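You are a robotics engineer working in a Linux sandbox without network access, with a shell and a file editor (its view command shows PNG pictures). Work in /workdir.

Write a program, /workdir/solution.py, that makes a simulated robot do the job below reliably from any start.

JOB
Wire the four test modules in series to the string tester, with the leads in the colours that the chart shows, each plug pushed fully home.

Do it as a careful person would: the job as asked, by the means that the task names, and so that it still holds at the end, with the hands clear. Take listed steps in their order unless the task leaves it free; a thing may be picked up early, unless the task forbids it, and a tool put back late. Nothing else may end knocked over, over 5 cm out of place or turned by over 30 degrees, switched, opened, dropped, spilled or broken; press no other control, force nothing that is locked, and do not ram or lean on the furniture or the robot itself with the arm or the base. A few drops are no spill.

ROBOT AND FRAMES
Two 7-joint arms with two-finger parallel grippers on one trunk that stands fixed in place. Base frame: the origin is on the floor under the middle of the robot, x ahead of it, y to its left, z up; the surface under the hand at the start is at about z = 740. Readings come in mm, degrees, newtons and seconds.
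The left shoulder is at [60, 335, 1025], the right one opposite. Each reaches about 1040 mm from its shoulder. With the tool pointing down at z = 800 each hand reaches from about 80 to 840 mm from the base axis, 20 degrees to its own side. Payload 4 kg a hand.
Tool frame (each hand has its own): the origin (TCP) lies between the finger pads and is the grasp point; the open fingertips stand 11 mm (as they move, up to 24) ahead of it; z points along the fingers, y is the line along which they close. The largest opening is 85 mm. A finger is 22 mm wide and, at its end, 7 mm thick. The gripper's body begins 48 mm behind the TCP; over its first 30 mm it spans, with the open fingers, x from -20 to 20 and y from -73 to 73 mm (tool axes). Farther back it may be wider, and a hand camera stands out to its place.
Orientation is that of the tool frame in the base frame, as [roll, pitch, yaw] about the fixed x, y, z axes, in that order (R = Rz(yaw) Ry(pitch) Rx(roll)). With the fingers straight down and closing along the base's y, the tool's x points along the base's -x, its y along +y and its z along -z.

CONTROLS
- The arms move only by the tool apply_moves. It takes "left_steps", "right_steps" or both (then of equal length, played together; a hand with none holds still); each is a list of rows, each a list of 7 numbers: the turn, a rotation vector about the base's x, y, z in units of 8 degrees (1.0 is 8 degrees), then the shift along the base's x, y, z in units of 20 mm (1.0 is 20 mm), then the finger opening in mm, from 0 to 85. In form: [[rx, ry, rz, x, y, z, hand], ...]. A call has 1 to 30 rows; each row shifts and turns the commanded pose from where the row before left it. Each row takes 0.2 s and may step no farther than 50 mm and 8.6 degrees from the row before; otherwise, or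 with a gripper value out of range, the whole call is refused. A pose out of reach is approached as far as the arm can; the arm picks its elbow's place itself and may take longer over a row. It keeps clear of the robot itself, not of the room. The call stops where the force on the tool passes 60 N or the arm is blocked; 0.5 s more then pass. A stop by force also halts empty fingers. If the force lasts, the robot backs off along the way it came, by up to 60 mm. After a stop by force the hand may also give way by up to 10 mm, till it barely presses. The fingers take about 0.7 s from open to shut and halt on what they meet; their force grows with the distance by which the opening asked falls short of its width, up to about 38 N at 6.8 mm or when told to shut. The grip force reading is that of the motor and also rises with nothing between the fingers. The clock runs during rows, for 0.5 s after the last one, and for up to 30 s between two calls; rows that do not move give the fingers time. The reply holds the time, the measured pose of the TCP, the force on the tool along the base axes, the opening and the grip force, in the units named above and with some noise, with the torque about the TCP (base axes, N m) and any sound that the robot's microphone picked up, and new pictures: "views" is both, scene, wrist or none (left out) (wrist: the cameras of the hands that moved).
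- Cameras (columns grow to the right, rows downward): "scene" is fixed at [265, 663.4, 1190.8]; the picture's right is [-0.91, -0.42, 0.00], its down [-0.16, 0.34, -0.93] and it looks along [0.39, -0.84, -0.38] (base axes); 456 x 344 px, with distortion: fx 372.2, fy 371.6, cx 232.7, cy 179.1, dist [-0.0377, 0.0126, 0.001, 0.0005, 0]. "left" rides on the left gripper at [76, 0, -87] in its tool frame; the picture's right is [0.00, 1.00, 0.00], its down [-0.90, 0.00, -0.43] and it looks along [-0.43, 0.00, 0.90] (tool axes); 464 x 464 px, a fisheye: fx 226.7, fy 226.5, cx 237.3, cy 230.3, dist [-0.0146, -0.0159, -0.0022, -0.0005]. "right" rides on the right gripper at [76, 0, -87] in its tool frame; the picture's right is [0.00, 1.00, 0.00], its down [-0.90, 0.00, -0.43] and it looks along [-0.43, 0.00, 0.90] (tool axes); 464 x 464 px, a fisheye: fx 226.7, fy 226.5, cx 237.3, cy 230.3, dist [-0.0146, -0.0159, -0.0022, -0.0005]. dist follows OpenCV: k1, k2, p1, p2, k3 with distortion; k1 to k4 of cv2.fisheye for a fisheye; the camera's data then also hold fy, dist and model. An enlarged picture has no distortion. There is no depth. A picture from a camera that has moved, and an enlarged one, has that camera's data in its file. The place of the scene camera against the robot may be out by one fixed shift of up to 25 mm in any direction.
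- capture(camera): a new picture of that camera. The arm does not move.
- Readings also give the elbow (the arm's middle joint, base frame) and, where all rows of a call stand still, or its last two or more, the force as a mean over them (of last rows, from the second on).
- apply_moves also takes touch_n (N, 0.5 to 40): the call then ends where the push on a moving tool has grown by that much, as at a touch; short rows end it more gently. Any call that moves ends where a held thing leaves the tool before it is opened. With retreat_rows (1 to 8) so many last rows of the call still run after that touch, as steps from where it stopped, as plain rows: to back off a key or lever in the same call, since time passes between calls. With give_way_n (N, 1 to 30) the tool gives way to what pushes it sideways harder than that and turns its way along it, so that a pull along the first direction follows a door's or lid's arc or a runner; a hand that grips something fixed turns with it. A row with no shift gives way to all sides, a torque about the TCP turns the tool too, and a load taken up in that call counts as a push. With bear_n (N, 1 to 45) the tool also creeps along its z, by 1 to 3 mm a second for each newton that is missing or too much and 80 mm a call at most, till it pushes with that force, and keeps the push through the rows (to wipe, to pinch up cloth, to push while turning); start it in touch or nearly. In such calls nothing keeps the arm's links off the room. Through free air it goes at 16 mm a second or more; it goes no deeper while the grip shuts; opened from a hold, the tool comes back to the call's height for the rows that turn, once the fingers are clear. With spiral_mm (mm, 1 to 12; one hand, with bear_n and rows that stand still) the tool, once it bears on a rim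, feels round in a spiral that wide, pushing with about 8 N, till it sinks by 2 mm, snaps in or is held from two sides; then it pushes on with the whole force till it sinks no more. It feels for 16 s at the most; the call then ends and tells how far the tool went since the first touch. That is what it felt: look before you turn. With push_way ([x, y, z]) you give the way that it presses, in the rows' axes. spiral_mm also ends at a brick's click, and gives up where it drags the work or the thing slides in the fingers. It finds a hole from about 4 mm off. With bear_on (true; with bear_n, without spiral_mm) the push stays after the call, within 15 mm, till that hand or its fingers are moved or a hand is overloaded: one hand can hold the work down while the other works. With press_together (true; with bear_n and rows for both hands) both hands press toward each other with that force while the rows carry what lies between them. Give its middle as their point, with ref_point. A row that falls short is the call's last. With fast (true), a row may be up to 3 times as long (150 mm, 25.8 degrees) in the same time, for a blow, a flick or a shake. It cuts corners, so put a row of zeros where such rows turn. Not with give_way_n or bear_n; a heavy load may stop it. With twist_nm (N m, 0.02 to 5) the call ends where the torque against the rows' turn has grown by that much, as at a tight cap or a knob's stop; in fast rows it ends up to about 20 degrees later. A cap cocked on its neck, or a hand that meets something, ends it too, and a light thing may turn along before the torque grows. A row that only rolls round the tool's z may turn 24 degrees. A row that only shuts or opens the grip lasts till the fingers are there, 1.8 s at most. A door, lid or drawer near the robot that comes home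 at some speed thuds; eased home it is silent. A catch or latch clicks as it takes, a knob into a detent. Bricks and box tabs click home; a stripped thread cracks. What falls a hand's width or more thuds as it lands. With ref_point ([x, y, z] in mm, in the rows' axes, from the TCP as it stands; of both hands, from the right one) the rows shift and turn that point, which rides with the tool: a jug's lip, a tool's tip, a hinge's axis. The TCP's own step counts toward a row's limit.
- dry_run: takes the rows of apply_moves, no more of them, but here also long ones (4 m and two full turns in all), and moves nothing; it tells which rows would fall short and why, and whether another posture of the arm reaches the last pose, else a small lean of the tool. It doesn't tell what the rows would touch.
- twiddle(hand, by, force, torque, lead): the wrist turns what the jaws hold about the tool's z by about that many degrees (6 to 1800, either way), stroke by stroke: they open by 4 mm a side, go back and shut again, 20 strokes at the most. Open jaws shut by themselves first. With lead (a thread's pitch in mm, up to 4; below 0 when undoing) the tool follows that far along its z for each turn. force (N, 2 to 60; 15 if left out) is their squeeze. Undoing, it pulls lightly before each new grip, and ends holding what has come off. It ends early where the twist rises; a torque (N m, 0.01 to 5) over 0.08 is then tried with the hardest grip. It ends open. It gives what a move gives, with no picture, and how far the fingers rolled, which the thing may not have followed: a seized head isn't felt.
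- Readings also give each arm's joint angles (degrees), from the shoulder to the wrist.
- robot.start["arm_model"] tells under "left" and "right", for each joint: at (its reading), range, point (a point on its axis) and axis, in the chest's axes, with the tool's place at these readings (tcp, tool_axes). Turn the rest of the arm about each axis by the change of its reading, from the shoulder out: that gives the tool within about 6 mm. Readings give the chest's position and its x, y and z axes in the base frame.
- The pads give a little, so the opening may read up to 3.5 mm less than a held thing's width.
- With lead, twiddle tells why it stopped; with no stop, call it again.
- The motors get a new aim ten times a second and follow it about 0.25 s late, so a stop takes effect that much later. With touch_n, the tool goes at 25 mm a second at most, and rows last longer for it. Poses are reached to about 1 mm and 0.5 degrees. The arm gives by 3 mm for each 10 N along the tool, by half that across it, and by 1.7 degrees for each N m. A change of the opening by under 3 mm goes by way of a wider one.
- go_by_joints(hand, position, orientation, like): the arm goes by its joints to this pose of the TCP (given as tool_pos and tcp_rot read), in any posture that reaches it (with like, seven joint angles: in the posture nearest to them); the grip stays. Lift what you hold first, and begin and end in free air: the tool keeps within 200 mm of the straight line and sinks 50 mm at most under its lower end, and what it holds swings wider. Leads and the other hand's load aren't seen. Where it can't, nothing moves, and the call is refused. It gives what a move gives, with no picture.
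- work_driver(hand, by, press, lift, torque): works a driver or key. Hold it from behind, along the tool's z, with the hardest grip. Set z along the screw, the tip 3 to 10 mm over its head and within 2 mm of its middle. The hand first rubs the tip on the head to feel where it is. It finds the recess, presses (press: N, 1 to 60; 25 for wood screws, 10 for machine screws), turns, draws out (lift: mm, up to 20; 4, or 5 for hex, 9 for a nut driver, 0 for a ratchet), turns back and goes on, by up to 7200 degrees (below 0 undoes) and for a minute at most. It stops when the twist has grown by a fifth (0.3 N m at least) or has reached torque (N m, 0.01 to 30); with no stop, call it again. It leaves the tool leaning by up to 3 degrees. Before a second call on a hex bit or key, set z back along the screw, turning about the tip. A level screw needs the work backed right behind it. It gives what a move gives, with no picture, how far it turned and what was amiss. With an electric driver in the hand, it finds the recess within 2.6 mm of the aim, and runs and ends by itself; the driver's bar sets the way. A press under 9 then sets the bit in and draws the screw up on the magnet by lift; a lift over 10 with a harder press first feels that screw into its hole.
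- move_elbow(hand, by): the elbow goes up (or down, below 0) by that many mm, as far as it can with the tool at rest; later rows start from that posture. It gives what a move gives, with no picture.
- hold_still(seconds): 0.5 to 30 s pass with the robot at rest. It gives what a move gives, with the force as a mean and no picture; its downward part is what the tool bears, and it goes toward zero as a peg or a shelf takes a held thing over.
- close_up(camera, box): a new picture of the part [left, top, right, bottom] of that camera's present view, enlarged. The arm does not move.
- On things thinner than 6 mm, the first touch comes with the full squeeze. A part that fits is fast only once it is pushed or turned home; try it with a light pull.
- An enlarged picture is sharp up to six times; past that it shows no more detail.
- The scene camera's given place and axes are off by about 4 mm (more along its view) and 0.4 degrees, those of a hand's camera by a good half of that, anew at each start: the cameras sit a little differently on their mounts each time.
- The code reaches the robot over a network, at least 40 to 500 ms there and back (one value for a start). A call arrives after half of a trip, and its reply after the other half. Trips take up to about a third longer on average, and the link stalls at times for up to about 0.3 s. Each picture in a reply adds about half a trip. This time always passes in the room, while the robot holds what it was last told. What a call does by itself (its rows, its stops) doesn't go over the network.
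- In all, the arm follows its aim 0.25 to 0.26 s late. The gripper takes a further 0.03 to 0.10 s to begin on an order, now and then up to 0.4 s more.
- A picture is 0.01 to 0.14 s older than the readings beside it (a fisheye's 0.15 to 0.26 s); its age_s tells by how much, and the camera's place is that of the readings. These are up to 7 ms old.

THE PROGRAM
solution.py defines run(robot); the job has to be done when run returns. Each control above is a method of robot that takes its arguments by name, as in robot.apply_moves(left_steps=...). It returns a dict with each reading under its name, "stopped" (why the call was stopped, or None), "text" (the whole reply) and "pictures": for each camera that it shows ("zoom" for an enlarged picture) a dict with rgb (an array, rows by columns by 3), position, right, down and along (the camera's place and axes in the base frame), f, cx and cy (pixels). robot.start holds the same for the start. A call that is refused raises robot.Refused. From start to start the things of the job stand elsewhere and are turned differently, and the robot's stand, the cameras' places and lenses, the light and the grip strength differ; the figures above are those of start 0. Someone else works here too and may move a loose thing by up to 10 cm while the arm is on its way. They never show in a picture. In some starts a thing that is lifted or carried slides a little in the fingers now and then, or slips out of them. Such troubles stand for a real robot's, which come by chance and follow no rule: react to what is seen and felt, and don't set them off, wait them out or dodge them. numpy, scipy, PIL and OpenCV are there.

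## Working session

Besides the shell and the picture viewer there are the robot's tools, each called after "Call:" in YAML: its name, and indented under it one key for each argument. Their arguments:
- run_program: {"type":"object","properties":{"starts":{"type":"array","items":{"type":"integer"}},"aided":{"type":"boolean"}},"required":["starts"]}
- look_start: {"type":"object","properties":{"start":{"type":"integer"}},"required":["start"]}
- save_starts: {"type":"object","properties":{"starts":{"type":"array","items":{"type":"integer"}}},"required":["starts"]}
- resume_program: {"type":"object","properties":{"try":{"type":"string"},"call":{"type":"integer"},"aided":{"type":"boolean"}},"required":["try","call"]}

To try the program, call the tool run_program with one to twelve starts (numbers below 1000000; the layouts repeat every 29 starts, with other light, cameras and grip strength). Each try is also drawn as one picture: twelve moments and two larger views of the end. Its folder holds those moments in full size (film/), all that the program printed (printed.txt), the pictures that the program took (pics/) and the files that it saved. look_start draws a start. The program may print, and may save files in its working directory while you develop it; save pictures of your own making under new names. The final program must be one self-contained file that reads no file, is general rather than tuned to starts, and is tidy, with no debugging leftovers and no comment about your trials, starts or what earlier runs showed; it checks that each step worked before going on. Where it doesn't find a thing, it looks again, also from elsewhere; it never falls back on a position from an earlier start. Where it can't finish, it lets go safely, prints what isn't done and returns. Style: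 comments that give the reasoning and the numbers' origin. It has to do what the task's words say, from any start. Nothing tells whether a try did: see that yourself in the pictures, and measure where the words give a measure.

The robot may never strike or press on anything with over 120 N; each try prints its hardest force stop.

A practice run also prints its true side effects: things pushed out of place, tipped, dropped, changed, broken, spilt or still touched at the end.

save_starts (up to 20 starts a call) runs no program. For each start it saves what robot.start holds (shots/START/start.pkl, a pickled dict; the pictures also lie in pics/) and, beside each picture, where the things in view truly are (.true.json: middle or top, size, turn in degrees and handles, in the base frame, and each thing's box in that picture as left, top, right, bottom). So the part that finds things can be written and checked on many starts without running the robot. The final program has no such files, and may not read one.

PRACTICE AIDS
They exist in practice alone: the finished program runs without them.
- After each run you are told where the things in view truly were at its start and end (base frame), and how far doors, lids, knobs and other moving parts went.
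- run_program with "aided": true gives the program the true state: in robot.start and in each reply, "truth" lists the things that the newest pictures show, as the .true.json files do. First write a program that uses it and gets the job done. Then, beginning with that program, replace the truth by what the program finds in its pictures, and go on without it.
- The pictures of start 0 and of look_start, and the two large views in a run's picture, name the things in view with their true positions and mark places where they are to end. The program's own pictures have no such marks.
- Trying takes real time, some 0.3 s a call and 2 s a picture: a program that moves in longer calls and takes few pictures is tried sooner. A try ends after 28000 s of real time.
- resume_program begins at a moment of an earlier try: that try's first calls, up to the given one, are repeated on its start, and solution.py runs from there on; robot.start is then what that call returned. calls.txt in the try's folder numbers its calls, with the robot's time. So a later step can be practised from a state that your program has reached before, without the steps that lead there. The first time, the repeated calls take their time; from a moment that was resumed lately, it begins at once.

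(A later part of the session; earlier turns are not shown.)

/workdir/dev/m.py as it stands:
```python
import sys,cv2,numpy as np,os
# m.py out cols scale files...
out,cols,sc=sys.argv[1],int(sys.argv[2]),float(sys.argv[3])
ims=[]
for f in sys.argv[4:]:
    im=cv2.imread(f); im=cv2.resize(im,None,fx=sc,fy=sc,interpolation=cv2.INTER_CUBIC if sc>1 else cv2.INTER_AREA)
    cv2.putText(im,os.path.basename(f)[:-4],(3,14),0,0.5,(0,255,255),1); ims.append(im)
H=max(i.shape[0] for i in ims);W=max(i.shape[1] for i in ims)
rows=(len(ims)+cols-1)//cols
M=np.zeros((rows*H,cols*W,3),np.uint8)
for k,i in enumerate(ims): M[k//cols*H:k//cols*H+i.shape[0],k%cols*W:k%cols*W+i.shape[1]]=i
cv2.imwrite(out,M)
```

View /workdir/view/a.png

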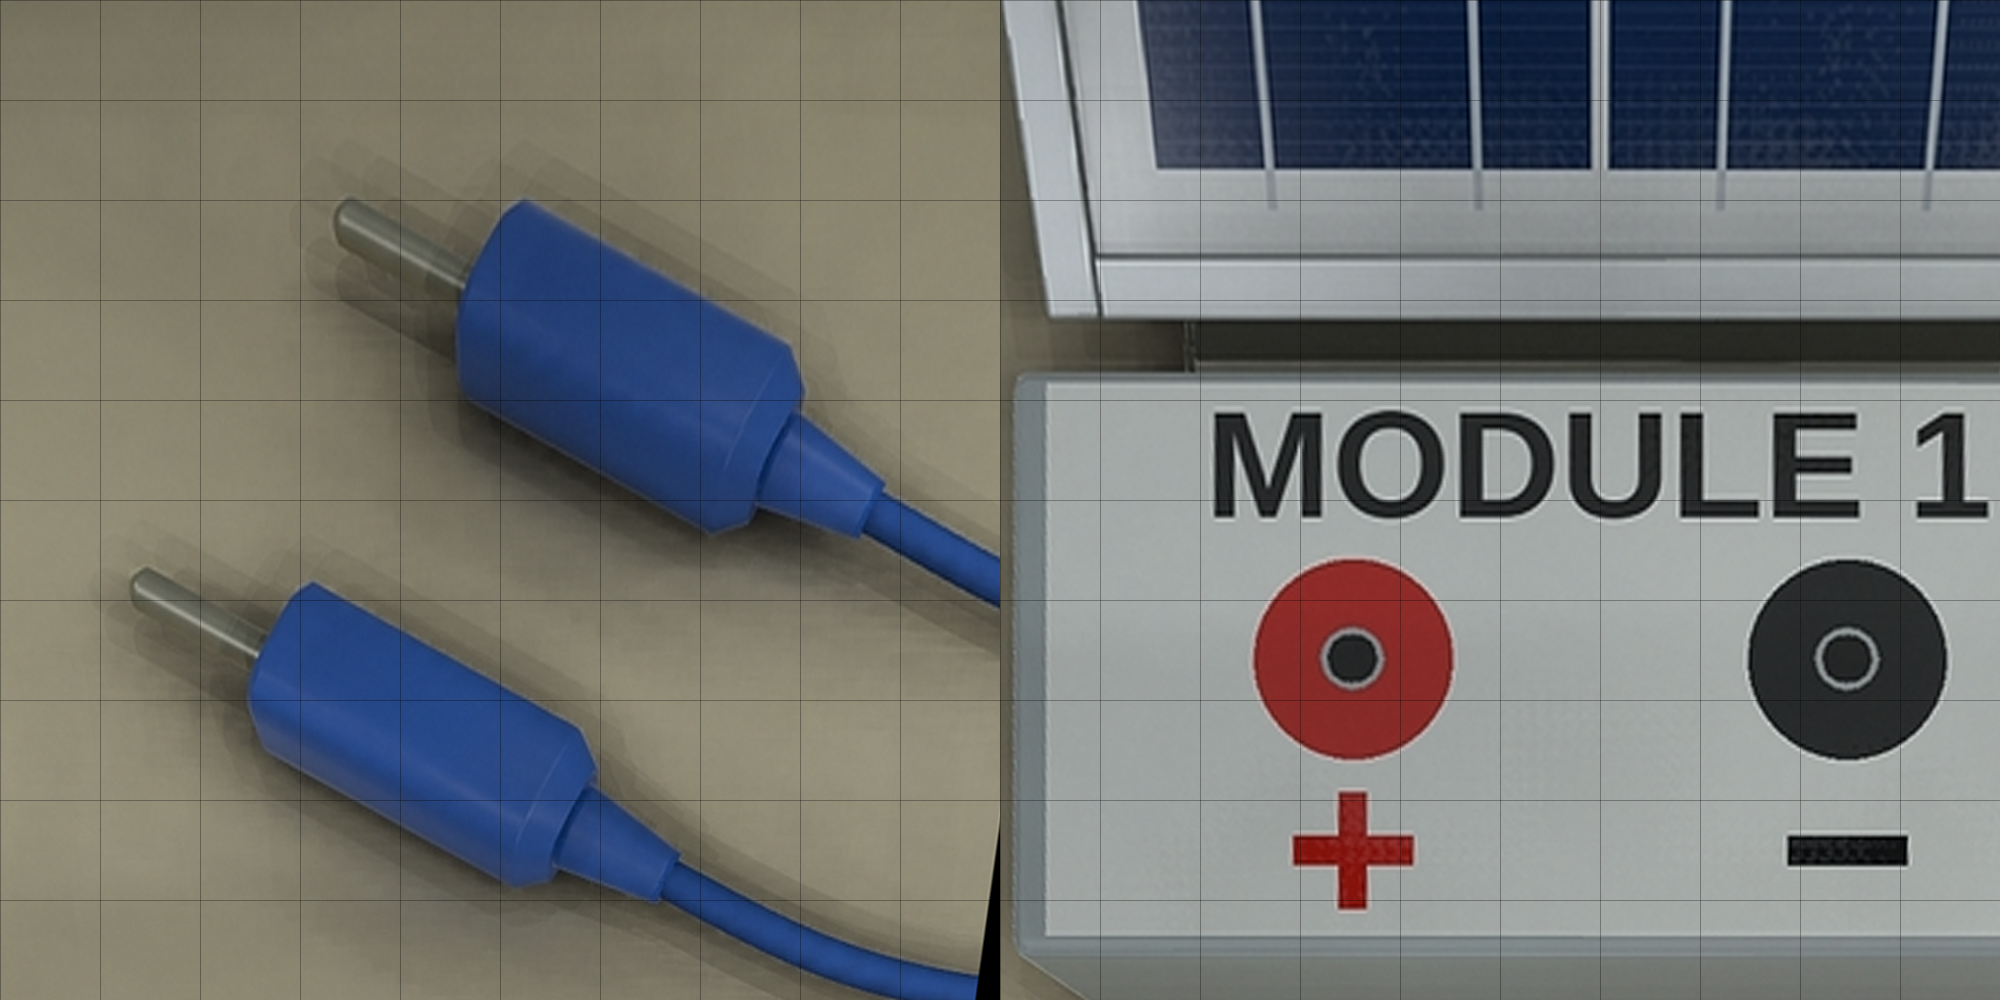

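```bash
cd /workdir; cat > dev/base.py <<'E'
import numpy as np, cv2, time, pickle
from scipy.spatial.transform import Rotation as Rot
np.set_printoptions(precision=2,suppress=True,linewidth=200)
def unit(v):
    v=np.asarray(v,float); return v/np.linalg.norm(v)
DOWN=np.array([[-1.,0,0],[0,1,0],[0,0,-1]])
UP=np.array([0,0,1.])
def Rz(d): return Rot.from_euler('z',d,degrees=True).as_matrix()
def Ry(d): return Rot.from_euler('y',d,degrees=True).as_matrix()
def ori(az,tilt):
    # az: azimuth of camera side, tilt>0: tool leans toward the camera side
    return Rz(az-180)@Ry(-tilt)@DOWN
class Bot:
    def __init__(s,robot):
        s.r=robot; s.last=robot.start; s.grip={h:min(85.,float(robot.start[h+'_opening'])) for h in('left','right')}
        s.cmd={h:s.pose(h) for h in('left','right')}
    def pose(s,h):
        return np.array(s.last[h+'_tool_pos'],float),Rot.from_euler('xyz',s.last[h+'_tcp_rot'],degrees=True).as_matrix()
    def rows(s,h,p,R=None,grip=None,step=40,turn=8,n=None):
        p0,R0=s.cmd[h]
        if R is None:R=R0
        if grip is not None: s.grip[h]=grip
        rv=np.degrees(Rot.from_matrix(R@R0.T).as_rotvec()); d=np.asarray(p,float)-p0
        n=n or int(max(1,np.ceil(np.linalg.norm(d)/step),np.ceil(np.linalg.norm(rv)/turn)))
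        return [list(map(float,rv/n/8))+list(map(float,d/n/20))+[float(s.grip[h])]]*n,R
    def move(s,h,p,R=None,grip=None,step=40,turn=8,still=0,**kw):
        rows,R=s.rows(h,p,R,grip,step,turn)
        rows=rows+[[0]*6+[s.grip[h]]]*still
        s.cmd[h]=(np.array(p,float),R)
        while rows:
            s.last=s.r.apply_moves(**{h+'_steps':rows[:30]},**kw); rows=rows[30:]
            if s.last['stopped']: print('stopped',s.last['stopped']); s.cmd[h]=s.pose(h); break
        s.rep(h)
        return s.last
    def rep(s,h):
        q,Q=s.pose(h); p,R=s.cmd[h]; L=s.last
        print(L['clock'],h,q,'err',q-p,np.degrees(Rot.from_matrix(Q@R.T).as_rotvec()),'F',L[h+'_force'],'op',L[h+'_opening'],L[h+'_grasp_force'],'J',L[h+'_joint angles'])
        known=('clock','left_','right_','chest')
        for l in L['text'].split('\n'):
            if not l.startswith(known) and 'joints allow' not in l: print('   >>',l[:300])
E
cat > dev/e2.py <<'E'
def run(robot):
    b=Bot(robot); h='left'
    c=np.array([560,200,747.]); a=unit([14,25,0]); az=np.degrees(np.arctan2(a[1],a[0]))+180
    R=ori(az,30)
    t=c+a*(14.5-25)+UP*19.9
    b.move(h,t+[0,0,120],R,grip=30,views='both')
    b.move(h,t+[0,0,20],R,views='wrist')
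    b.move(h,t,R,touch_n=4,views='wrist')
    b.move(h,t,R,grip=0,views='wrist')
    robot.close_up(camera='left',box=[190,200,290,300])
    b.move(h,t+[0,0,80],R,views='both')
    b.move(h,t+[0,0,110],ori(az,-60),views='both')
    R2=ori(360,-60)
    s=np.array([696,265.4,775])
    t2=s+np.array([-19.9,0,41])
    b.move(h,t2+[0,0,40],R2,views='both')
    b.move(h,t2+[0,0,6],R2,views='both',still=2)
    robot.close_up(camera='left',box=[190,200,290,300])
    b.move('right',[640,0,880],ori(270,40),views='both')
    robot.close_up(camera='right',box=[190,160,290,260])
    b.move(h,t2+[0,0,-3],R2,touch_n=3,step=3,still=0)
    robot.close_up(camera='right',box=[190,160,290,260])
    b.last=robot.apply_moves(left_steps=[[0]*7]*3,bear_n=20,spiral_mm=5,push_way=[0,0,-1],views='both'); b.rep(h); b.cmd[h]=b.pose(h)
    robot.close_up(camera='right',box=[190,160,290,260])
    robot.close_up(camera='left',box=[190,200,290,300])
    p=b.cmd[h][0]
    b.move(h,p,grip=30,still=2)
    b.move(h,p-R2[:,2]*80,views='both')
    b.move(h,[560,265,950],ori(360,0),views='both')
    for t in b.last['truth']: print(t)
E
cat dev/base.py dev/e2.py > solution.py
```

```text
(no output)
```

Call:
run_program:
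  starts: [0]
  aided: true

```text
start 0: the program ran to its end; ended at 35 s after 20 calls; force stops 0; side effects: none; picture: runs/004_start0/film.png
truly, at the start (base frame, mm): black tester lead middle [512.0, -32.0, 743.0]; black banana plug middle [472.0, 101.0, 747.0], turned 63.0 degrees; black banana plug middle [512.0, 114.0, 747.0], turned 63.0 degrees; red tester lead middle [412.0, -195.0, 739.0]; red banana plug middle [472.0, -326.0, 747.0], turned -155.0 degrees; red banana plug middle [507.0, -303.0, 747.0], turned -155.0 degrees; blue link lead middle [556.0, 76.0, 743.0]; blue banana plug middle [560.0, 200.0, 747.0], turned 118.0 degrees; blue banana plug middle [596.0, 180.0, 747.0], turned 15.0 degrees; blue link lead middle [598.0, -185.0, 743.0]; blue banana plug middle [575.0, -65.0, 747.0], turned 142.0 degrees; blue banana plug middle [617.0, -64.0, 747.0], turned 135.0 degrees; blue link lead middle [643.0, -289.0, 757.0]; blue banana plug middle [584.0, -387.0, 747.0], turned 128.0 degrees; blue banana plug middle [620.0, -409.0, 747.0], turned 129.0 degrees
truly, at the end (base frame, mm): black tester lead middle [512.0, -32.0, 743.0]; black banana plug middle [472.0, 101.0, 747.0], turned 63.0 degrees; black banana plug middle [512.0, 114.0, 747.0], turned 67.0 degrees; red tester lead middle [412.0, -195.0, 739.0]; red banana plug middle [472.0, -326.0, 747.0], turned -155.0 degrees; red banana plug middle [507.0, -303.0, 747.0], turned -155.0 degrees; blue link lead middle [728.0, 229.0, 808.0]; blue banana plug middle [698.0, 265.0, 790.0], turned 1.0 degrees; blue banana plug middle [604.0, 205.0, 751.0], turned -75.0 degrees; blue link lead middle [598.0, -185.0, 743.0]; blue banana plug middle [575.0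, -65.0, 747.0], turned 142.0 degrees; blue banana plug middle [617.0, -64.0, 747.0], turned 135.0 degrees; blue link lead middle [643.0, -289.0, 757.0]; folded teal t-shirt middle [441.0, 628.0, 769.0], turned -89.0 degrees; folded teal t-shirt middle [448.0, 631.0, 749.0], turned -91.0 degrees
 -1.1 -1.2] [-0.2  0.   0. ] F [-0.6, 0.0, 0.5] op 29.6 0.0 J [-28.4, 66.3, -96.8, 81.4, -112.9, -99.5, 123.6]
{'name': 'black tester lead', 'centre': [512.0, -32.0, 743.0], 'corners': [[481.0, 74.0, 747.0], [503.0, -130.0, 742.0], [530.0, -130.0, 742.0], [521.0, 87.0, 747.0]], 'top_z': 747.0}
{'name': 'black banana plug', 'centre': [472.0, 101.0, 747.0], 'size': [14.0, 14.0, 61.0], 'yaw': 63.0, 'tilt': 90, 'foot_top_z': [740.0, 754.0]}
{'name': 'black banana plug', 'centre': [512.0, 114.0, 747.0], 'size': [14.0, 14.0, 61.0], 'yaw': 67.0, 'tilt': 90, 'foot_top_z': [740.0, 754.0]}
{'name': 'red tester lead', 'centre': [412.0, -195.0, 739.0], 'corners': [[344.0, -122.0, 724.0], [456.0, -302.0, 747.0], [492.0, -279.0, 747.0], [368.0, -102.0, 728.0]], 'top_z': 747.0}
{'name': 'red banana plug', 'centre': [472.0, -326.0, 747.0], 'size': [14.0, 14.0, 61.0], 'yaw': -155.0, 'tilt': 90, 'foot_top_z': [740.0, 754.0]}
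{'name': 'red banana plug', 'centre': [507.0, -303.0, 747.0], 'size': [14.0, 14.0, 61.0], 'yaw': -155.0, 'tilt': 90, 'foot_top_z': [740.0, 754.0]}
{'name': 'blue link lead', 'centre': [728.0, 229.0, 808.0], 'corners': [[626.0, 189.0, 760.0], [637.0, 182.0, 765.0], [794.0, 221.0, 803.0], [753.0, 276.0, 857.0]], 'top_z': 860.0}
{'name': 'blue banana plug', 'centre': [698.0, 265.0, 790.0], 'size': [14.0, 14.0, 61.0], 'yaw': 1.0, 'tilt': 1, 'foot_top_z': [759.0, 820.0]}
{'name': 'blue banana plug', 'centre': [604.0, 205.0, 751.0], 'size': [14.0, 14.0, 61.0], 'yaw': -75.0, 'tilt': 72, 'foot_top_z': [733.0, 769.0]}
{'name': 'blue link lead', 'centre': [598.0, -185.0, 743.0], 'corners': [[575.0, -93.0, 747.0], [583.0, -261.0, 742.0], [613.0, -265.0, 742.0], [617.0, -92.0, 747.0]], 'top_z': 747.0}
{'name': 'blue banana plug', 'centre': [575.0, -65.0, 747.0], 'size': [14.0, 14.0, 61.0], 'yaw': 142.0, 'tilt': 90, 'foot_top_z': [740.0, 754.0]}
{'name': 'blue banana plug', 'centre': [617.0, -64.0, 747.0], 'size': [14.0, 14.0, 61.0], 'yaw': 135.0, 'tilt': 90, 'foot_top_z': [740.0, 754.0]}
{'name': 'blue link lead', 'centre': [643.0, -289.0, 757.0], 'corners': [[599.0, -363.0, 747.0], [635.0, -385.0, 747.0], [669.0, -226.0, 779.0], [641.0, -215.0, 759.0]], 'top_z': 782.0}
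{'name': 'folded teal t-shirt', 'centre': [441.0, 628.0, 769.0], 'size': [286.0, 372.0, 20.0], 'yaw': -89.0, 'tilt': 0, 'foot_top_z': [756.0, 781.0]}
{'name': 'folded teal t-shirt', 'centre': [448.0, 631.0, 749.0], 'size': [286.0, 372.0, 20.0], 'yaw': -91.0, 'tilt': 0, 'foot_top_z': [736.0, 762.0]}
```

```bash
cd /workdir; grep -v "^{" runs/004_start0/printed.txt | cut -c1-330; cd runs/004_start0/pics; python3 ../../../dev/m.py /workdir/view/a.png 5 0.83 $(ls *.png | tail -n +4)
```

```text
2.4 left [556.3 189.6 887.7] err [ 1.43 -1.24  0.8 ] [-0.05  0.12  0.2 ] F [0.1, 0.6, 0.7] op 30.2 0.0 J [29.4, 38.5, -5.7, 90.9, 39.2, 60.4, 62.2]
3.9 left [554.5 189.6 784.7] err [-0.37 -1.24 -2.2 ] [0.08 0.15 0.05] F [0.9, -0.4, 0.4] op 30.2 0.0 J [31.6, 48.4, -2.6, 94.8, 44.4, 49.0, 52.5]
5.5 left [554.3 189.  765.9] err [-0.57 -1.84 -1.  ] [-0.04  0.12  0.1 ] F [0.4, 0.0, 0.6] op 30.2 0.1 J [32.0, 50.4, -1.9, 95.0, 45.2, 47.0, 50.7]
6.8 left [554.  188.6 766.5] err [-0.87 -2.24 -0.4 ] [-0.09  0.05  0.05] F [0.2, -0.4, 0.7] op 13.9 37.9 J [32.0, 50.3, -1.9, 95.1, 45.3, 46.9, 50.7]
8.3 left [555.2 188.5 848.1] err [ 0.33 -2.34  1.2 ] [-0.13  0.17 -0.  ] F [0.2, -1.1, 0.0] op 13.9 38.3 J [29.9, 42.0, -5.1, 93.0, 41.3, 55.9, 58.3]
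11.7 left [554.7 190.  876.8] err [-0.17 -0.84 -0.1 ] [-0.01 -0.22 -0.1 ] F [0.5, -0.3, 0.0] op 13.9 37.9 J [-25.9, 71.2, -44.3, 60.8, -10.5, 87.2, 118.6]
16.1 left [676.9 265.1 856.3] err [ 0.8 -0.3  0.3] [-0.05  0.2   0.21] F [-0.8, 0.4, -0.1] op 13.9 38.3 J [-33.1, 79.6, -74.2, 122.9, -28.9, -79.4, 74.2]
17.6 left [677.2 263.  822.9] err [ 1.1 -2.4  0.9] [-0.1   0.2   0.03] F [0.1, -0.3, -0.6] op 13.9 37.4 J [-32.4, 83.9, -71.1, 122.3, -23.8, -80.3, 73.2]
21.2 right [592.1 -76.6 930.6] err [-47.9 -76.6  50.6] [ -8.27   8.48 -23.04] F [1.2, 0.0, 0.2] op 85.1 0.0 J [-17.1, 92.0, -124.2, 86.3, 89.5, 93.5, 175.7]
   >> right hand out of reach, approached as far as the arm can: row 10 (row 10: joint 7 at its end (1 is at the shoulder); short by 14.0 mm and 4.0 degrees)
stopped stopped in row 3 (left hand): the force on the tool changed by as much as was asked; the commanded pose now lies on the row's line, as far along as the tool got
23.1 left [677.5 264.7 817.9] err [0. 0. 0.] [0. 0. 0.] F [0.2, 0.9, -0.1] op 13.9 37.2 J [-32.4, 84.3, -70.0, 122.3, -22.3, -80.2, 72.5]
   >> stopped in row 3 (left hand): the force on the tool changed by as much as was asked; the commanded pose now lies on the row's line, as far along as the tool got
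28.5 left [677.6 265.1 800.6] err [  0.1   0.4 -17.3] [ 0.04 -4.3   0.8 ] F [1.3, -0.6, 0.9] op 13.9 37.9 J [-31.1, 87.9, -64.9, 122.7, -12.9, -84.4, 68.1]
   >> the left tool went since the first touch: [-0.5, 0.1, -7.4]
   >> heard: snap
   >> stopped in row 3 (left hand): it sank and bears again, or is held from two sides; the commanded pose is now the measured one
30.9 left [677.7 265.2 800.6] err [0.1 0.1 0. ] [-0.   0.  -0.1] F [0.2, 0.3, 0.0] op 29.6 0.0 J [-31.1, 87.9, -65.0, 122.7, -13.0, -84.3, 68.2]
32.0 left [607.8 265.2 840.5] err [-0.52  0.1  -0.1 ] [-0.04 -0.   -0.19] F [0.6, -0.8, -0.2] op 29.6 0.1 J [-30.4, 85.2, -68.4, 136.6, -17.3, -97.4, 65.7]
35.0 left [560.2 263.9 948.8] err [ 0.2 -1.1 -1.2] [-0.2  0.   0. ] F [-0.6, 0.0, 0.5] op 29.6 0.0 J [-28.4, 66.3, -96.8, 81.4, -112.9, -99.5, 123.6]
```

View /workdir/view/a.png

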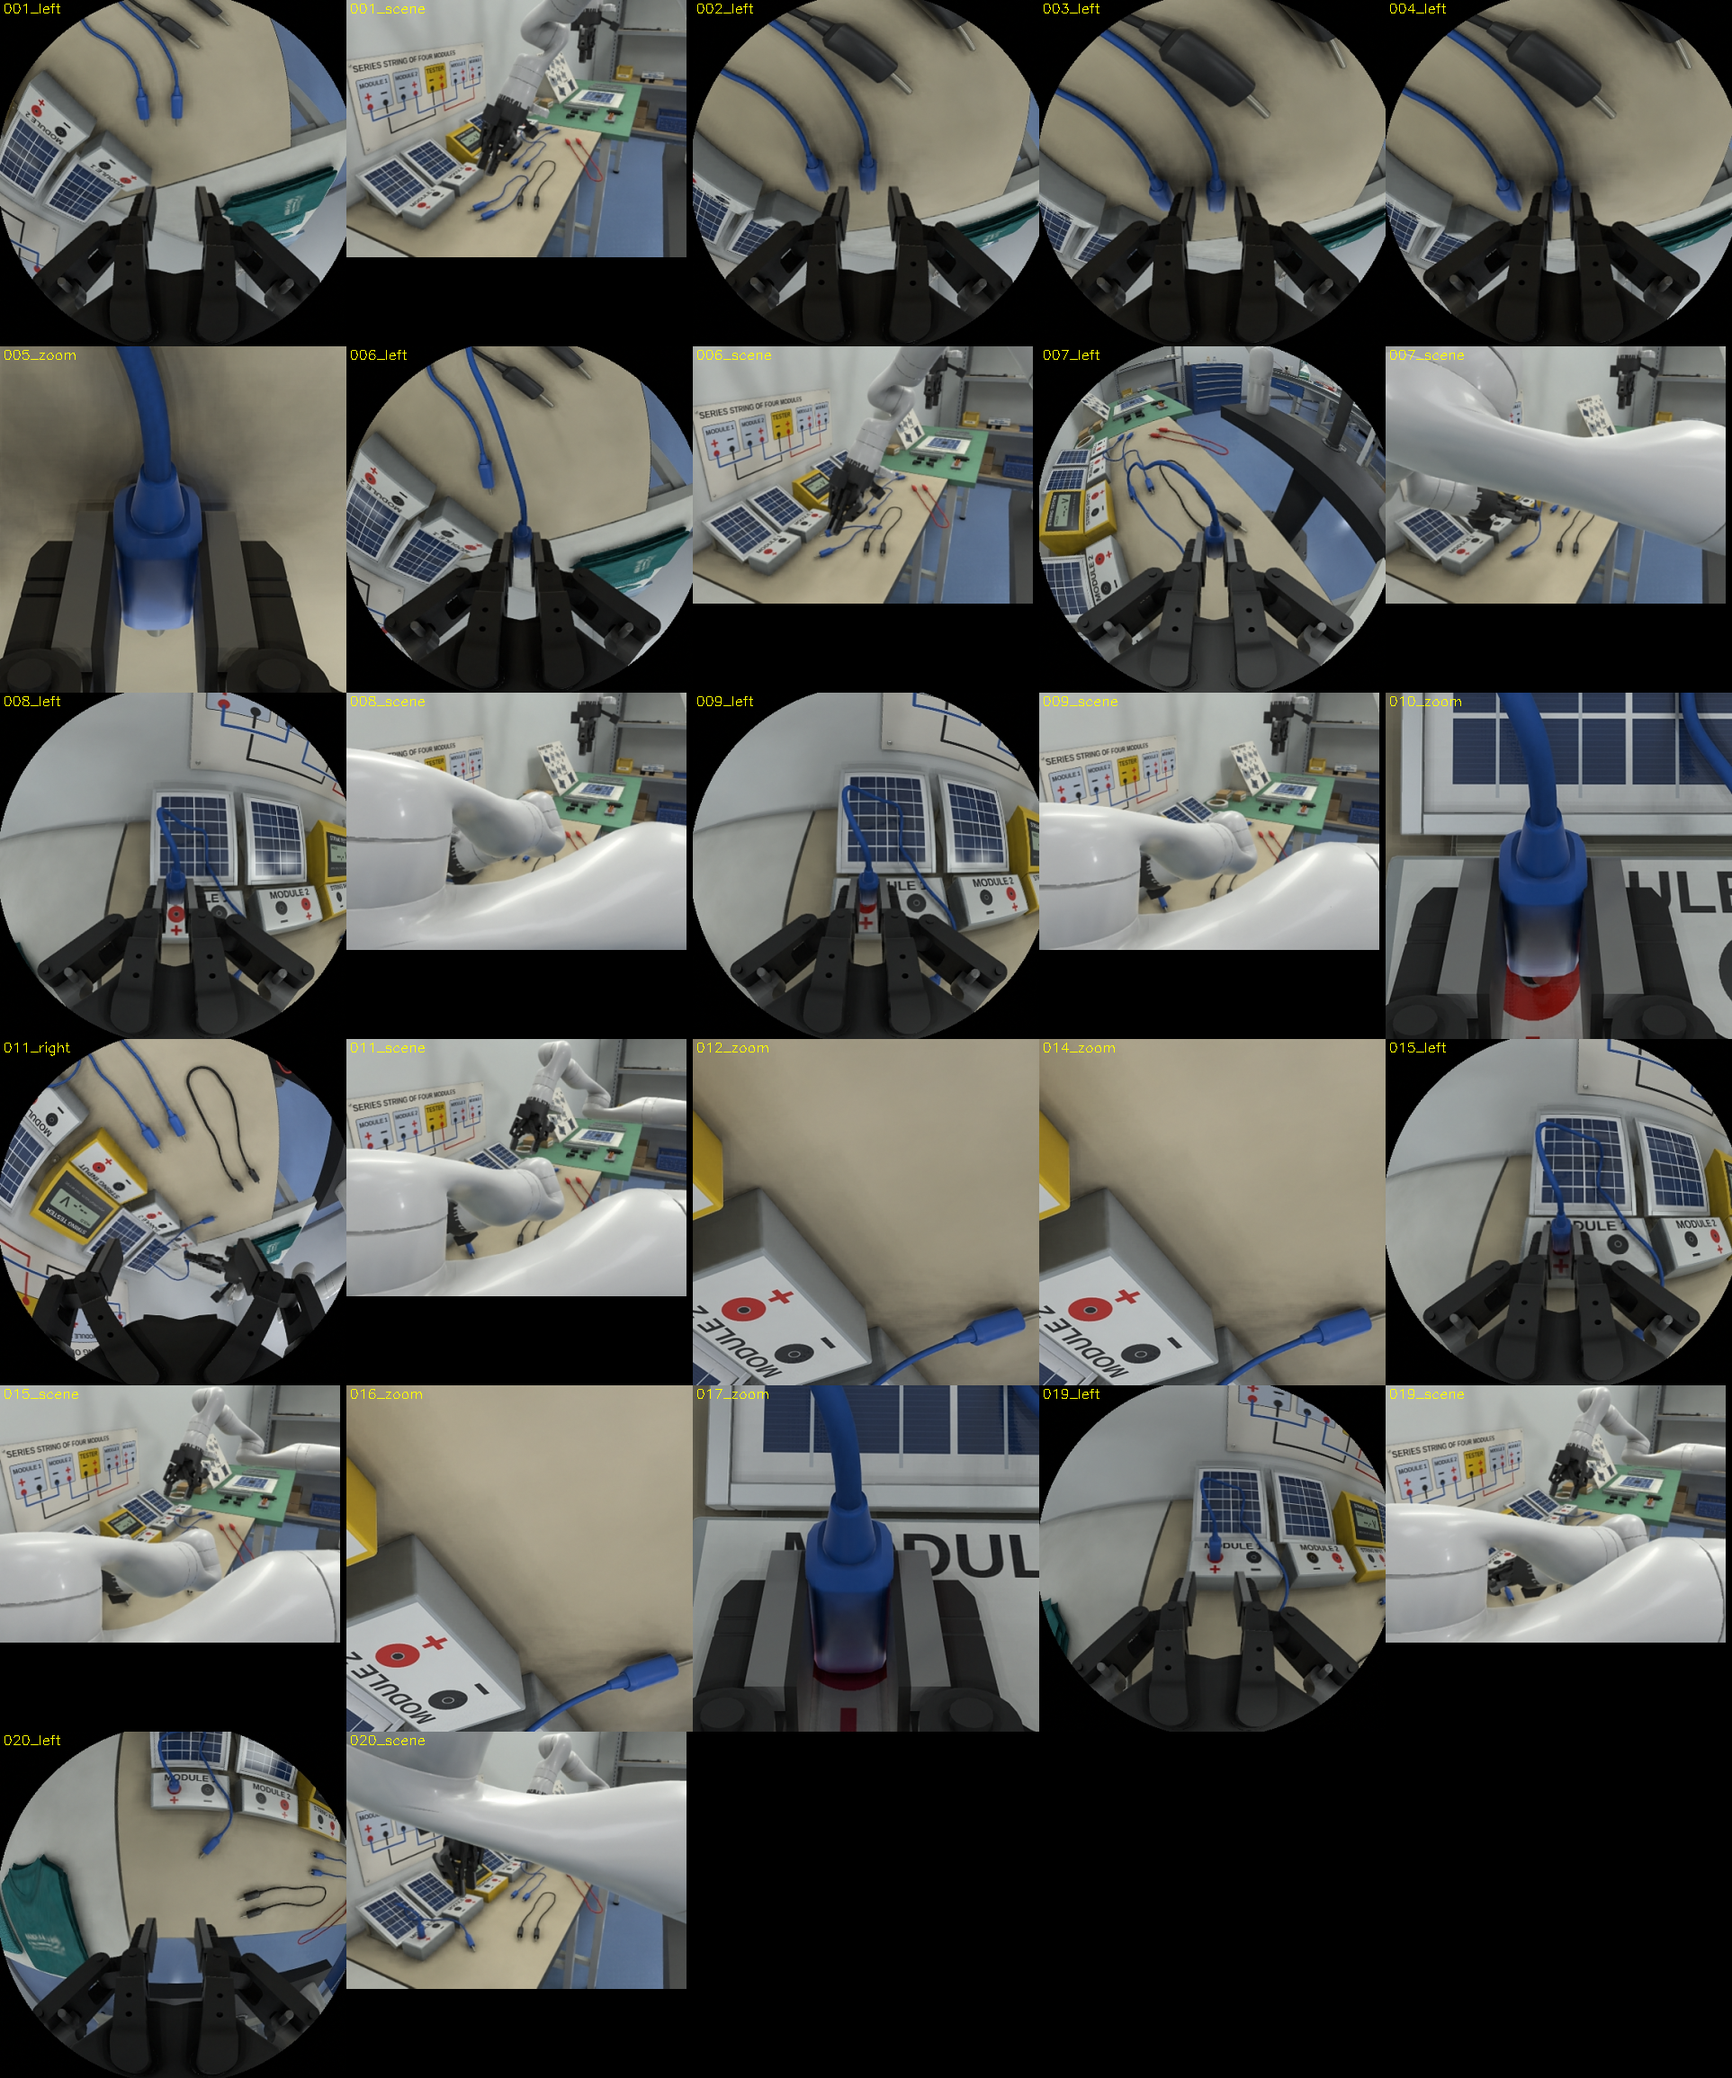

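```bash
cd /workdir; pip list 2>/dev/null | head -40; cat > dev/e3.py <<'E'
def run(robot):
    b=Bot(robot); t0=time.time()
    def T(s): print('   t',s,round(time.time()-t0,1))
    # right hand looks at left gripper from the side
    b.move('left',[520,120,900],DOWN,grip=14); T('move')
    b.move('right',[520,-170,1000],ori(270,65)); T('move')
    b.move('right',[520,-170,1000],still=2)
    robot.capture(camera='right'); T('cap')
    z=robot.close_up(camera='right',box=[130,60,330,260]); T('zoom')
    b.move('left',[520,120,900],ori(270,0),grip=28,still=2)
    robot.capture(camera='right')
    z=robot.close_up(camera='right',box=[130,60,330,260])
    b.move('left',[520,150,900],ori(270,60),still=2)
    b.move('right',[520,-250,1000],ori(270,0))
    b.move('left',[720,330,900],ori(270,-45),grip=85,still=2) if 0 else None
    b.move('left',[600,230,950],ori(180,0),grip=85,still=2)
    for bx in ([20,200,120,300],[0,100,200,300],[100,100,364,364],[0,0,464,464],[300,20,377,97],[200,200,230,300]):
        try:
            z=robot.close_up(camera='left',box=bx); print(bx,z['text'],{k:v for k,v in z['pictures']['zoom'].items() if k!='rgb'},z['pictures']['zoom']['rgb'].shape)
        except robot.Refused as e: print(bx,e)
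    T('zooms')
    b.move('right',[700,-440,860],ori(270,30),still=2)
    robot.capture(camera='right')
    z=robot.close_up(camera='right',box=[80,100,330,350])
    b.move('right',[700,-100,900],ori(180,0),still=2)
    z=robot.close_up(camera='right',box=[130,130,340,340])
    b.move('right',[620,-40,900],ori(180,20),still=2)
    z=robot.close_up(camera='right',box=[130,130,340,340])
    b.move('right',[620,-200,900],ori(200,20),still=2)
    z=robot.close_up(camera='right',box=[130,130,340,340])
    T('end')
E
cat dev/base.py dev/e3.py > solution.py
```

```text
(no output)
```

Call:
run_program:
  starts: [0]

```text
start 0: the program ran to its end; ended at 31 s after 26 calls; force stops 0; side effects: none; picture: runs/005_start0/film.png
truly, at the start (base frame, mm): black tester lead middle [512.0, -32.0, 743.0]; black banana plug middle [472.0, 101.0, 747.0], turned 63.0 degrees; black banana plug middle [512.0, 114.0, 747.0], turned 63.0 degrees; red tester lead middle [412.0, -195.0, 739.0]; red banana plug middle [472.0, -326.0, 747.0], turned -155.0 degrees; red banana plug middle [507.0, -303.0, 747.0], turned -155.0 degrees; blue link lead middle [556.0, 76.0, 743.0]; blue banana plug middle [560.0, 200.0, 747.0], turned 118.0 degrees; blue banana plug middle [596.0, 180.0, 747.0], turned 15.0 degrees; blue link lead middle [598.0, -185.0, 743.0]; blue banana plug middle [575.0, -65.0, 747.0], turned 142.0 degrees; blue banana plug middle [617.0, -64.0, 747.0], turned 135.0 degrees; blue link lead middle [643.0, -289.0, 757.0]; blue banana plug middle [584.0, -387.0, 747.0], turned 128.0 degrees; blue banana plug middle [620.0, -409.0, 747.0], turned 129.0 degrees
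truly, at the end (base frame, mm): black tester lead middle [512.0, -32.0, 743.0]; black banana plug middle [472.0, 101.0, 747.0], turned 63.0 degrees; black banana plug middle [512.0, 114.0, 747.0], turned 63.0 degrees; red tester lead middle [412.0, -195.0, 739.0]; red banana plug middle [472.0, -326.0, 747.0], turned -155.0 degrees; red banana plug middle [507.0, -303.0, 747.0], turned -155.0 degrees; blue link lead middle [556.0, 76.0, 743.0]; blue banana plug middle [560.0, 200.0, 747.0], turned 118.0 degrees; blue banana plug middle [596.0, 180.0, 747.0], turned 15.0 degrees; blue link lead middle [598.0, -185.0, 743.0]; blue banana plug middle [575.0, -65.0, 747.0], turned 142.0 degrees; blue banana plug middle [617.0, -64.0, 747.0], turned 135.0 degrees; blue link lead middle [643.0, -289.0, 757.0]; blue banana plug middle [584.0, -387.0, 747.0], turned 128.0 degrees; blue banana plug middle [620.0, -409.0, 747.0], turned 129.0 degrees
cx': 711.9, 'cy': 164.1, 'age_s': 0.18} (464, 464, 3)
[0, 100, 200, 300] 0.48 times; it has an f, cx and cy of its own {'position': array([ 523.5,  230.3, 1037.7]), 'right': array([-0.,  1.,  0.]), 'down': array([ 0.9 , -0.  ,  0.43]), 'along': array([ 0.43,  0.  , -0.9 ]), 'f': 108.2, 'cx': 231.8, 'cy': 231.8, 'age_s': 0.183} (464, 464, 3)
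[100, 100, 364, 364] 1.28 times; it has an f, cx and cy of its own {'position': array([ 523.5,  230.3, 1037.8]), 'right': array([-0.,  1.,  0.]), 'down': array([ 0.9 , -0.  ,  0.43]), 'along': array([ 0.43,  0.  , -0.9 ]), 'f': 289.2, 'cx': 244.7, 'cy': 227.7, 'age_s': 0.187} (464, 464, 3)
[0, 0, 464, 464] 0.48 times; it has an f, cx and cy of its own {'position': array([ 523.5,  230.3, 1037.8]), 'right': array([-0.,  1.,  0.]), 'down': array([ 0.9 , -0.  ,  0.43]), 'along': array([ 0.43,  0.  , -0.9 ]), 'f': 108.2, 'cx': 231.8, 'cy': 231.8, 'age_s': 0.2} (464, 464, 3)
[300, 20, 377, 97] 1.13 times; it has an f, cx and cy of its own {'position': array([ 523.5,  230.3, 1037.7]), 'right': array([-0.,  1.,  0.]), 'down': array([ 0.9 , -0.  ,  0.43]), 'along': array([ 0.43,  0.  , -0.9 ]), 'f': 255.4, 'cx': -83.8, 'cy': 547.5, 'age_s': 0.18} (464, 464, 3)
[200, 200, 230, 300] 4.47 times; it has an f, cx and cy of its own {'position': array([ 523.5,  230.3, 1037.7]), 'right': array([-0.,  1.,  0.]), 'down': array([ 0.9 , -0.  ,  0.43]), 'along': array([ 0.43,  0.  , -0.9 ]), 'f': 1014.2, 'cx': 335.4, 'cy': 137.5, 'age_s': 0.193} (464, 464, 3)
   t zooms 27.7
21.9 right [ 507.3 -230.1 1012.1] err [-192.7  209.9  152.1] [ -3.73   0.25 -18.78] F [-0.2, 1.1, -0.3] op 85.1 0.0 J [-27.2, 89.4, -144.7, 98.7, 81.0, 117.5, 175.6]
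   >> right hand out of reach, approached as far as the arm can: row 1 (row 1: joint 6, 7 at its end (1 is at the shoulder); short by 36.0 mm and 3.0 degrees)
26.1 right [ 506.7   88.2 1049.9] err [-193.3  188.2  149.9] [ -7.39   1.6  -10.63] F [-0.1, 0.0, -0.3] op 85.1 0.0 J [39.3, 59.5, -52.4, 15.5, 49.7, 117.4, 118.2]
   >> right hand out of reach, approached as far as the arm can: row 12 (row 12: joint 6 at its end (1 is at the shoulder); short by 23.0 mm and 7.0 degrees)
28.2 right [ 426.2  148.6 1048.7] err [-193.8  188.6  148.7] [ -3.27   1.53 -12.29] F [-0.4, 0.1, 0.8] op 85.1 0.0 J [44.1, 47.2, -50.1, 50.1, 53.2, 98.0, 90.1]
30.4 right [ 425.8  -10.9 1046.4] err [-194.2  189.1  146.4] [ -3.96   0.22 -12.42] F [-0.1, -0.3, -0.6] op 85.1 0.1 J [9.1, 29.2, -65.3, 88.9, 46.3, 76.6, 107.4]
   t end 40.3
```

```bash
cd /workdir; grep -v "^{" runs/005_start0/printed.txt | cut -c1-230 | head -24; cd runs/005_start0/pics; python3 ../../../dev/m.py /workdir/view/a.png 4 1 $(ls *.png | tail -n +4)
```

```text
1.4 left [519.6 118.8 900.1] err [-0.4 -1.2  0.1] [ 0.1  0.2 -0. ] F [0.0, 0.5, 1.0] op 13.8 0.0 J [5.8, 38.6, -31.7, 85.9, 21.8, 62.0, 137.7]
   t move 1.4
5.2 right [ 508.4 -193.3 1013.1] err [-11.6 -23.3  13.1] [ -9.76   9.88 -15.84] F [0.1, -0.6, 0.4] op 85.1 0.1 J [-18.8, 109.9, -170.6, 106.0, 87.6, 117.1, 175.2]
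   >> right hand out of reach, approached as far as the arm can: row 12 (row 12: joint 6, 7 at its end (1 is at the shoulder); short by 8.0 mm and 6.0 degrees)
   t move 4.7
6.5 right [ 508.4 -193.3 1013. ] err [-11.6 -23.3  13. ] [ -9.74   9.93 -15.75] F [-0.1, -0.4, 0.4] op 85.1 0.0 J [-18.8, 109.9, -170.6, 105.9, 87.6, 117.1, 175.2]
   t cap 7.8
   t zoom 9.8
10.5 left [519.6 119.9 899.6] err [-0.4 -0.1 -0.4] [0.1 0.1 0.1] F [0.7, 0.6, 0.3] op 27.9 0.0 J [18.7, 34.9, -9.4, 86.6, 6.4, 59.2, 60.2]
13.8 left [520.5 150.1 899.8] err [ 0.5  0.1 -0.2] [ 0.   -0.1   0.03] F [-0.3, 0.5, -0.7] op 27.9 0.0 J [48.4, 62.7, 10.1, 58.9, 33.5, 101.8, 43.4]
15.4 right [ 506.7 -228.6 1013.4] err [-13.3  21.4  13.4] [ 25.89  -4.74 -18.39] F [-0.6, 0.4, -0.3] op 85.1 0.0 J [-27.0, 89.2, -144.6, 98.7, 80.9, 117.5, 175.3]
   >> right hand out of reach, approached as far as the arm can: row 5 (row 5: joint 6, 7 at its end (1 is at the shoulder); short by 9.0 mm and 7.0 degrees)
19.3 left [600.3 230.1 951.1] err [0.3 0.1 1.1] [ 0.1 -0.1  0. ] F [0.2, 0.2, -0.2] op 85.0 0.0 J [-4.8, 40.0, -29.2, 71.4, 19.3, 73.3, 155.8]
[20, 200, 120, 300] 1.90 times; it has an f, cx and cy of its own {'position': array([ 523.5,  230.4, 1037.7]), 'right': array([-0.,  1.,  0.]), 'down': array([ 0.9 , -0.  ,  0.43]), 'along': array([ 0.43,  0.  , -0.9 ]), 'f': 431
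[0, 100, 200, 300] 0.48 times; it has an f, cx and cy of its own {'position': array([ 523.5,  230.3, 1037.7]), 'right': array([-0.,  1.,  0.]), 'down': array([ 0.9 , -0.  ,  0.43]), 'along': array([ 0.43,  0.  , -0.9 ]), 'f': 108.
[100, 100, 364, 364] 1.28 times; it has an f, cx and cy of its own {'position': array([ 523.5,  230.3, 1037.8]), 'right': array([-0.,  1.,  0.]), 'down': array([ 0.9 , -0.  ,  0.43]), 'along': array([ 0.43,  0.  , -0.9 ]), 'f': 28
[0, 0, 464, 464] 0.48 times; it has an f, cx and cy of its own {'position': array([ 523.5,  230.3, 1037.8]), 'right': array([-0.,  1.,  0.]), 'down': array([ 0.9 , -0.  ,  0.43]), 'along': array([ 0.43,  0.  , -0.9 ]), 'f': 108.2,
[300, 20, 377, 97] 1.13 times; it has an f, cx and cy of its own {'position': array([ 523.5,  230.3, 1037.7]), 'right': array([-0.,  1.,  0.]), 'down': array([ 0.9 , -0.  ,  0.43]), 'along': array([ 0.43,  0.  , -0.9 ]), 'f': 255.
[200, 200, 230, 300] 4.47 times; it has an f, cx and cy of its own {'position': array([ 523.5,  230.3, 1037.7]), 'right': array([-0.,  1.,  0.]), 'down': array([ 0.9 , -0.  ,  0.43]), 'along': array([ 0.43,  0.  , -0.9 ]), 'f': 10
   t zooms 27.7
21.9 right [ 507.3 -230.1 1012.1] err [-192.7  209.9  152.1] [ -3.73   0.25 -18.78] F [-0.2, 1.1, -0.3] op 85.1 0.0 J [-27.2, 89.4, -144.7, 98.7, 81.0, 117.5, 175.6]
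   >> right hand out of reach, approached as far as the arm can: row 1 (row 1: joint 6, 7 at its end (1 is at the shoulder); short by 36.0 mm and 3.0 degrees)
26.1 right [ 506.7   88.2 1049.9] err [-193.3  188.2  149.9] [ -7.39   1.6  -10.63] F [-0.1, 0.0, -0.3] op 85.1 0.0 J [39.3, 59.5, -52.4, 15.5, 49.7, 117.4, 118.2]
   >> right hand out of reach, approached as far as the arm can: row 12 (row 12: joint 6 at its end (1 is at the shoulder); short by 23.0 mm and 7.0 degrees)
```

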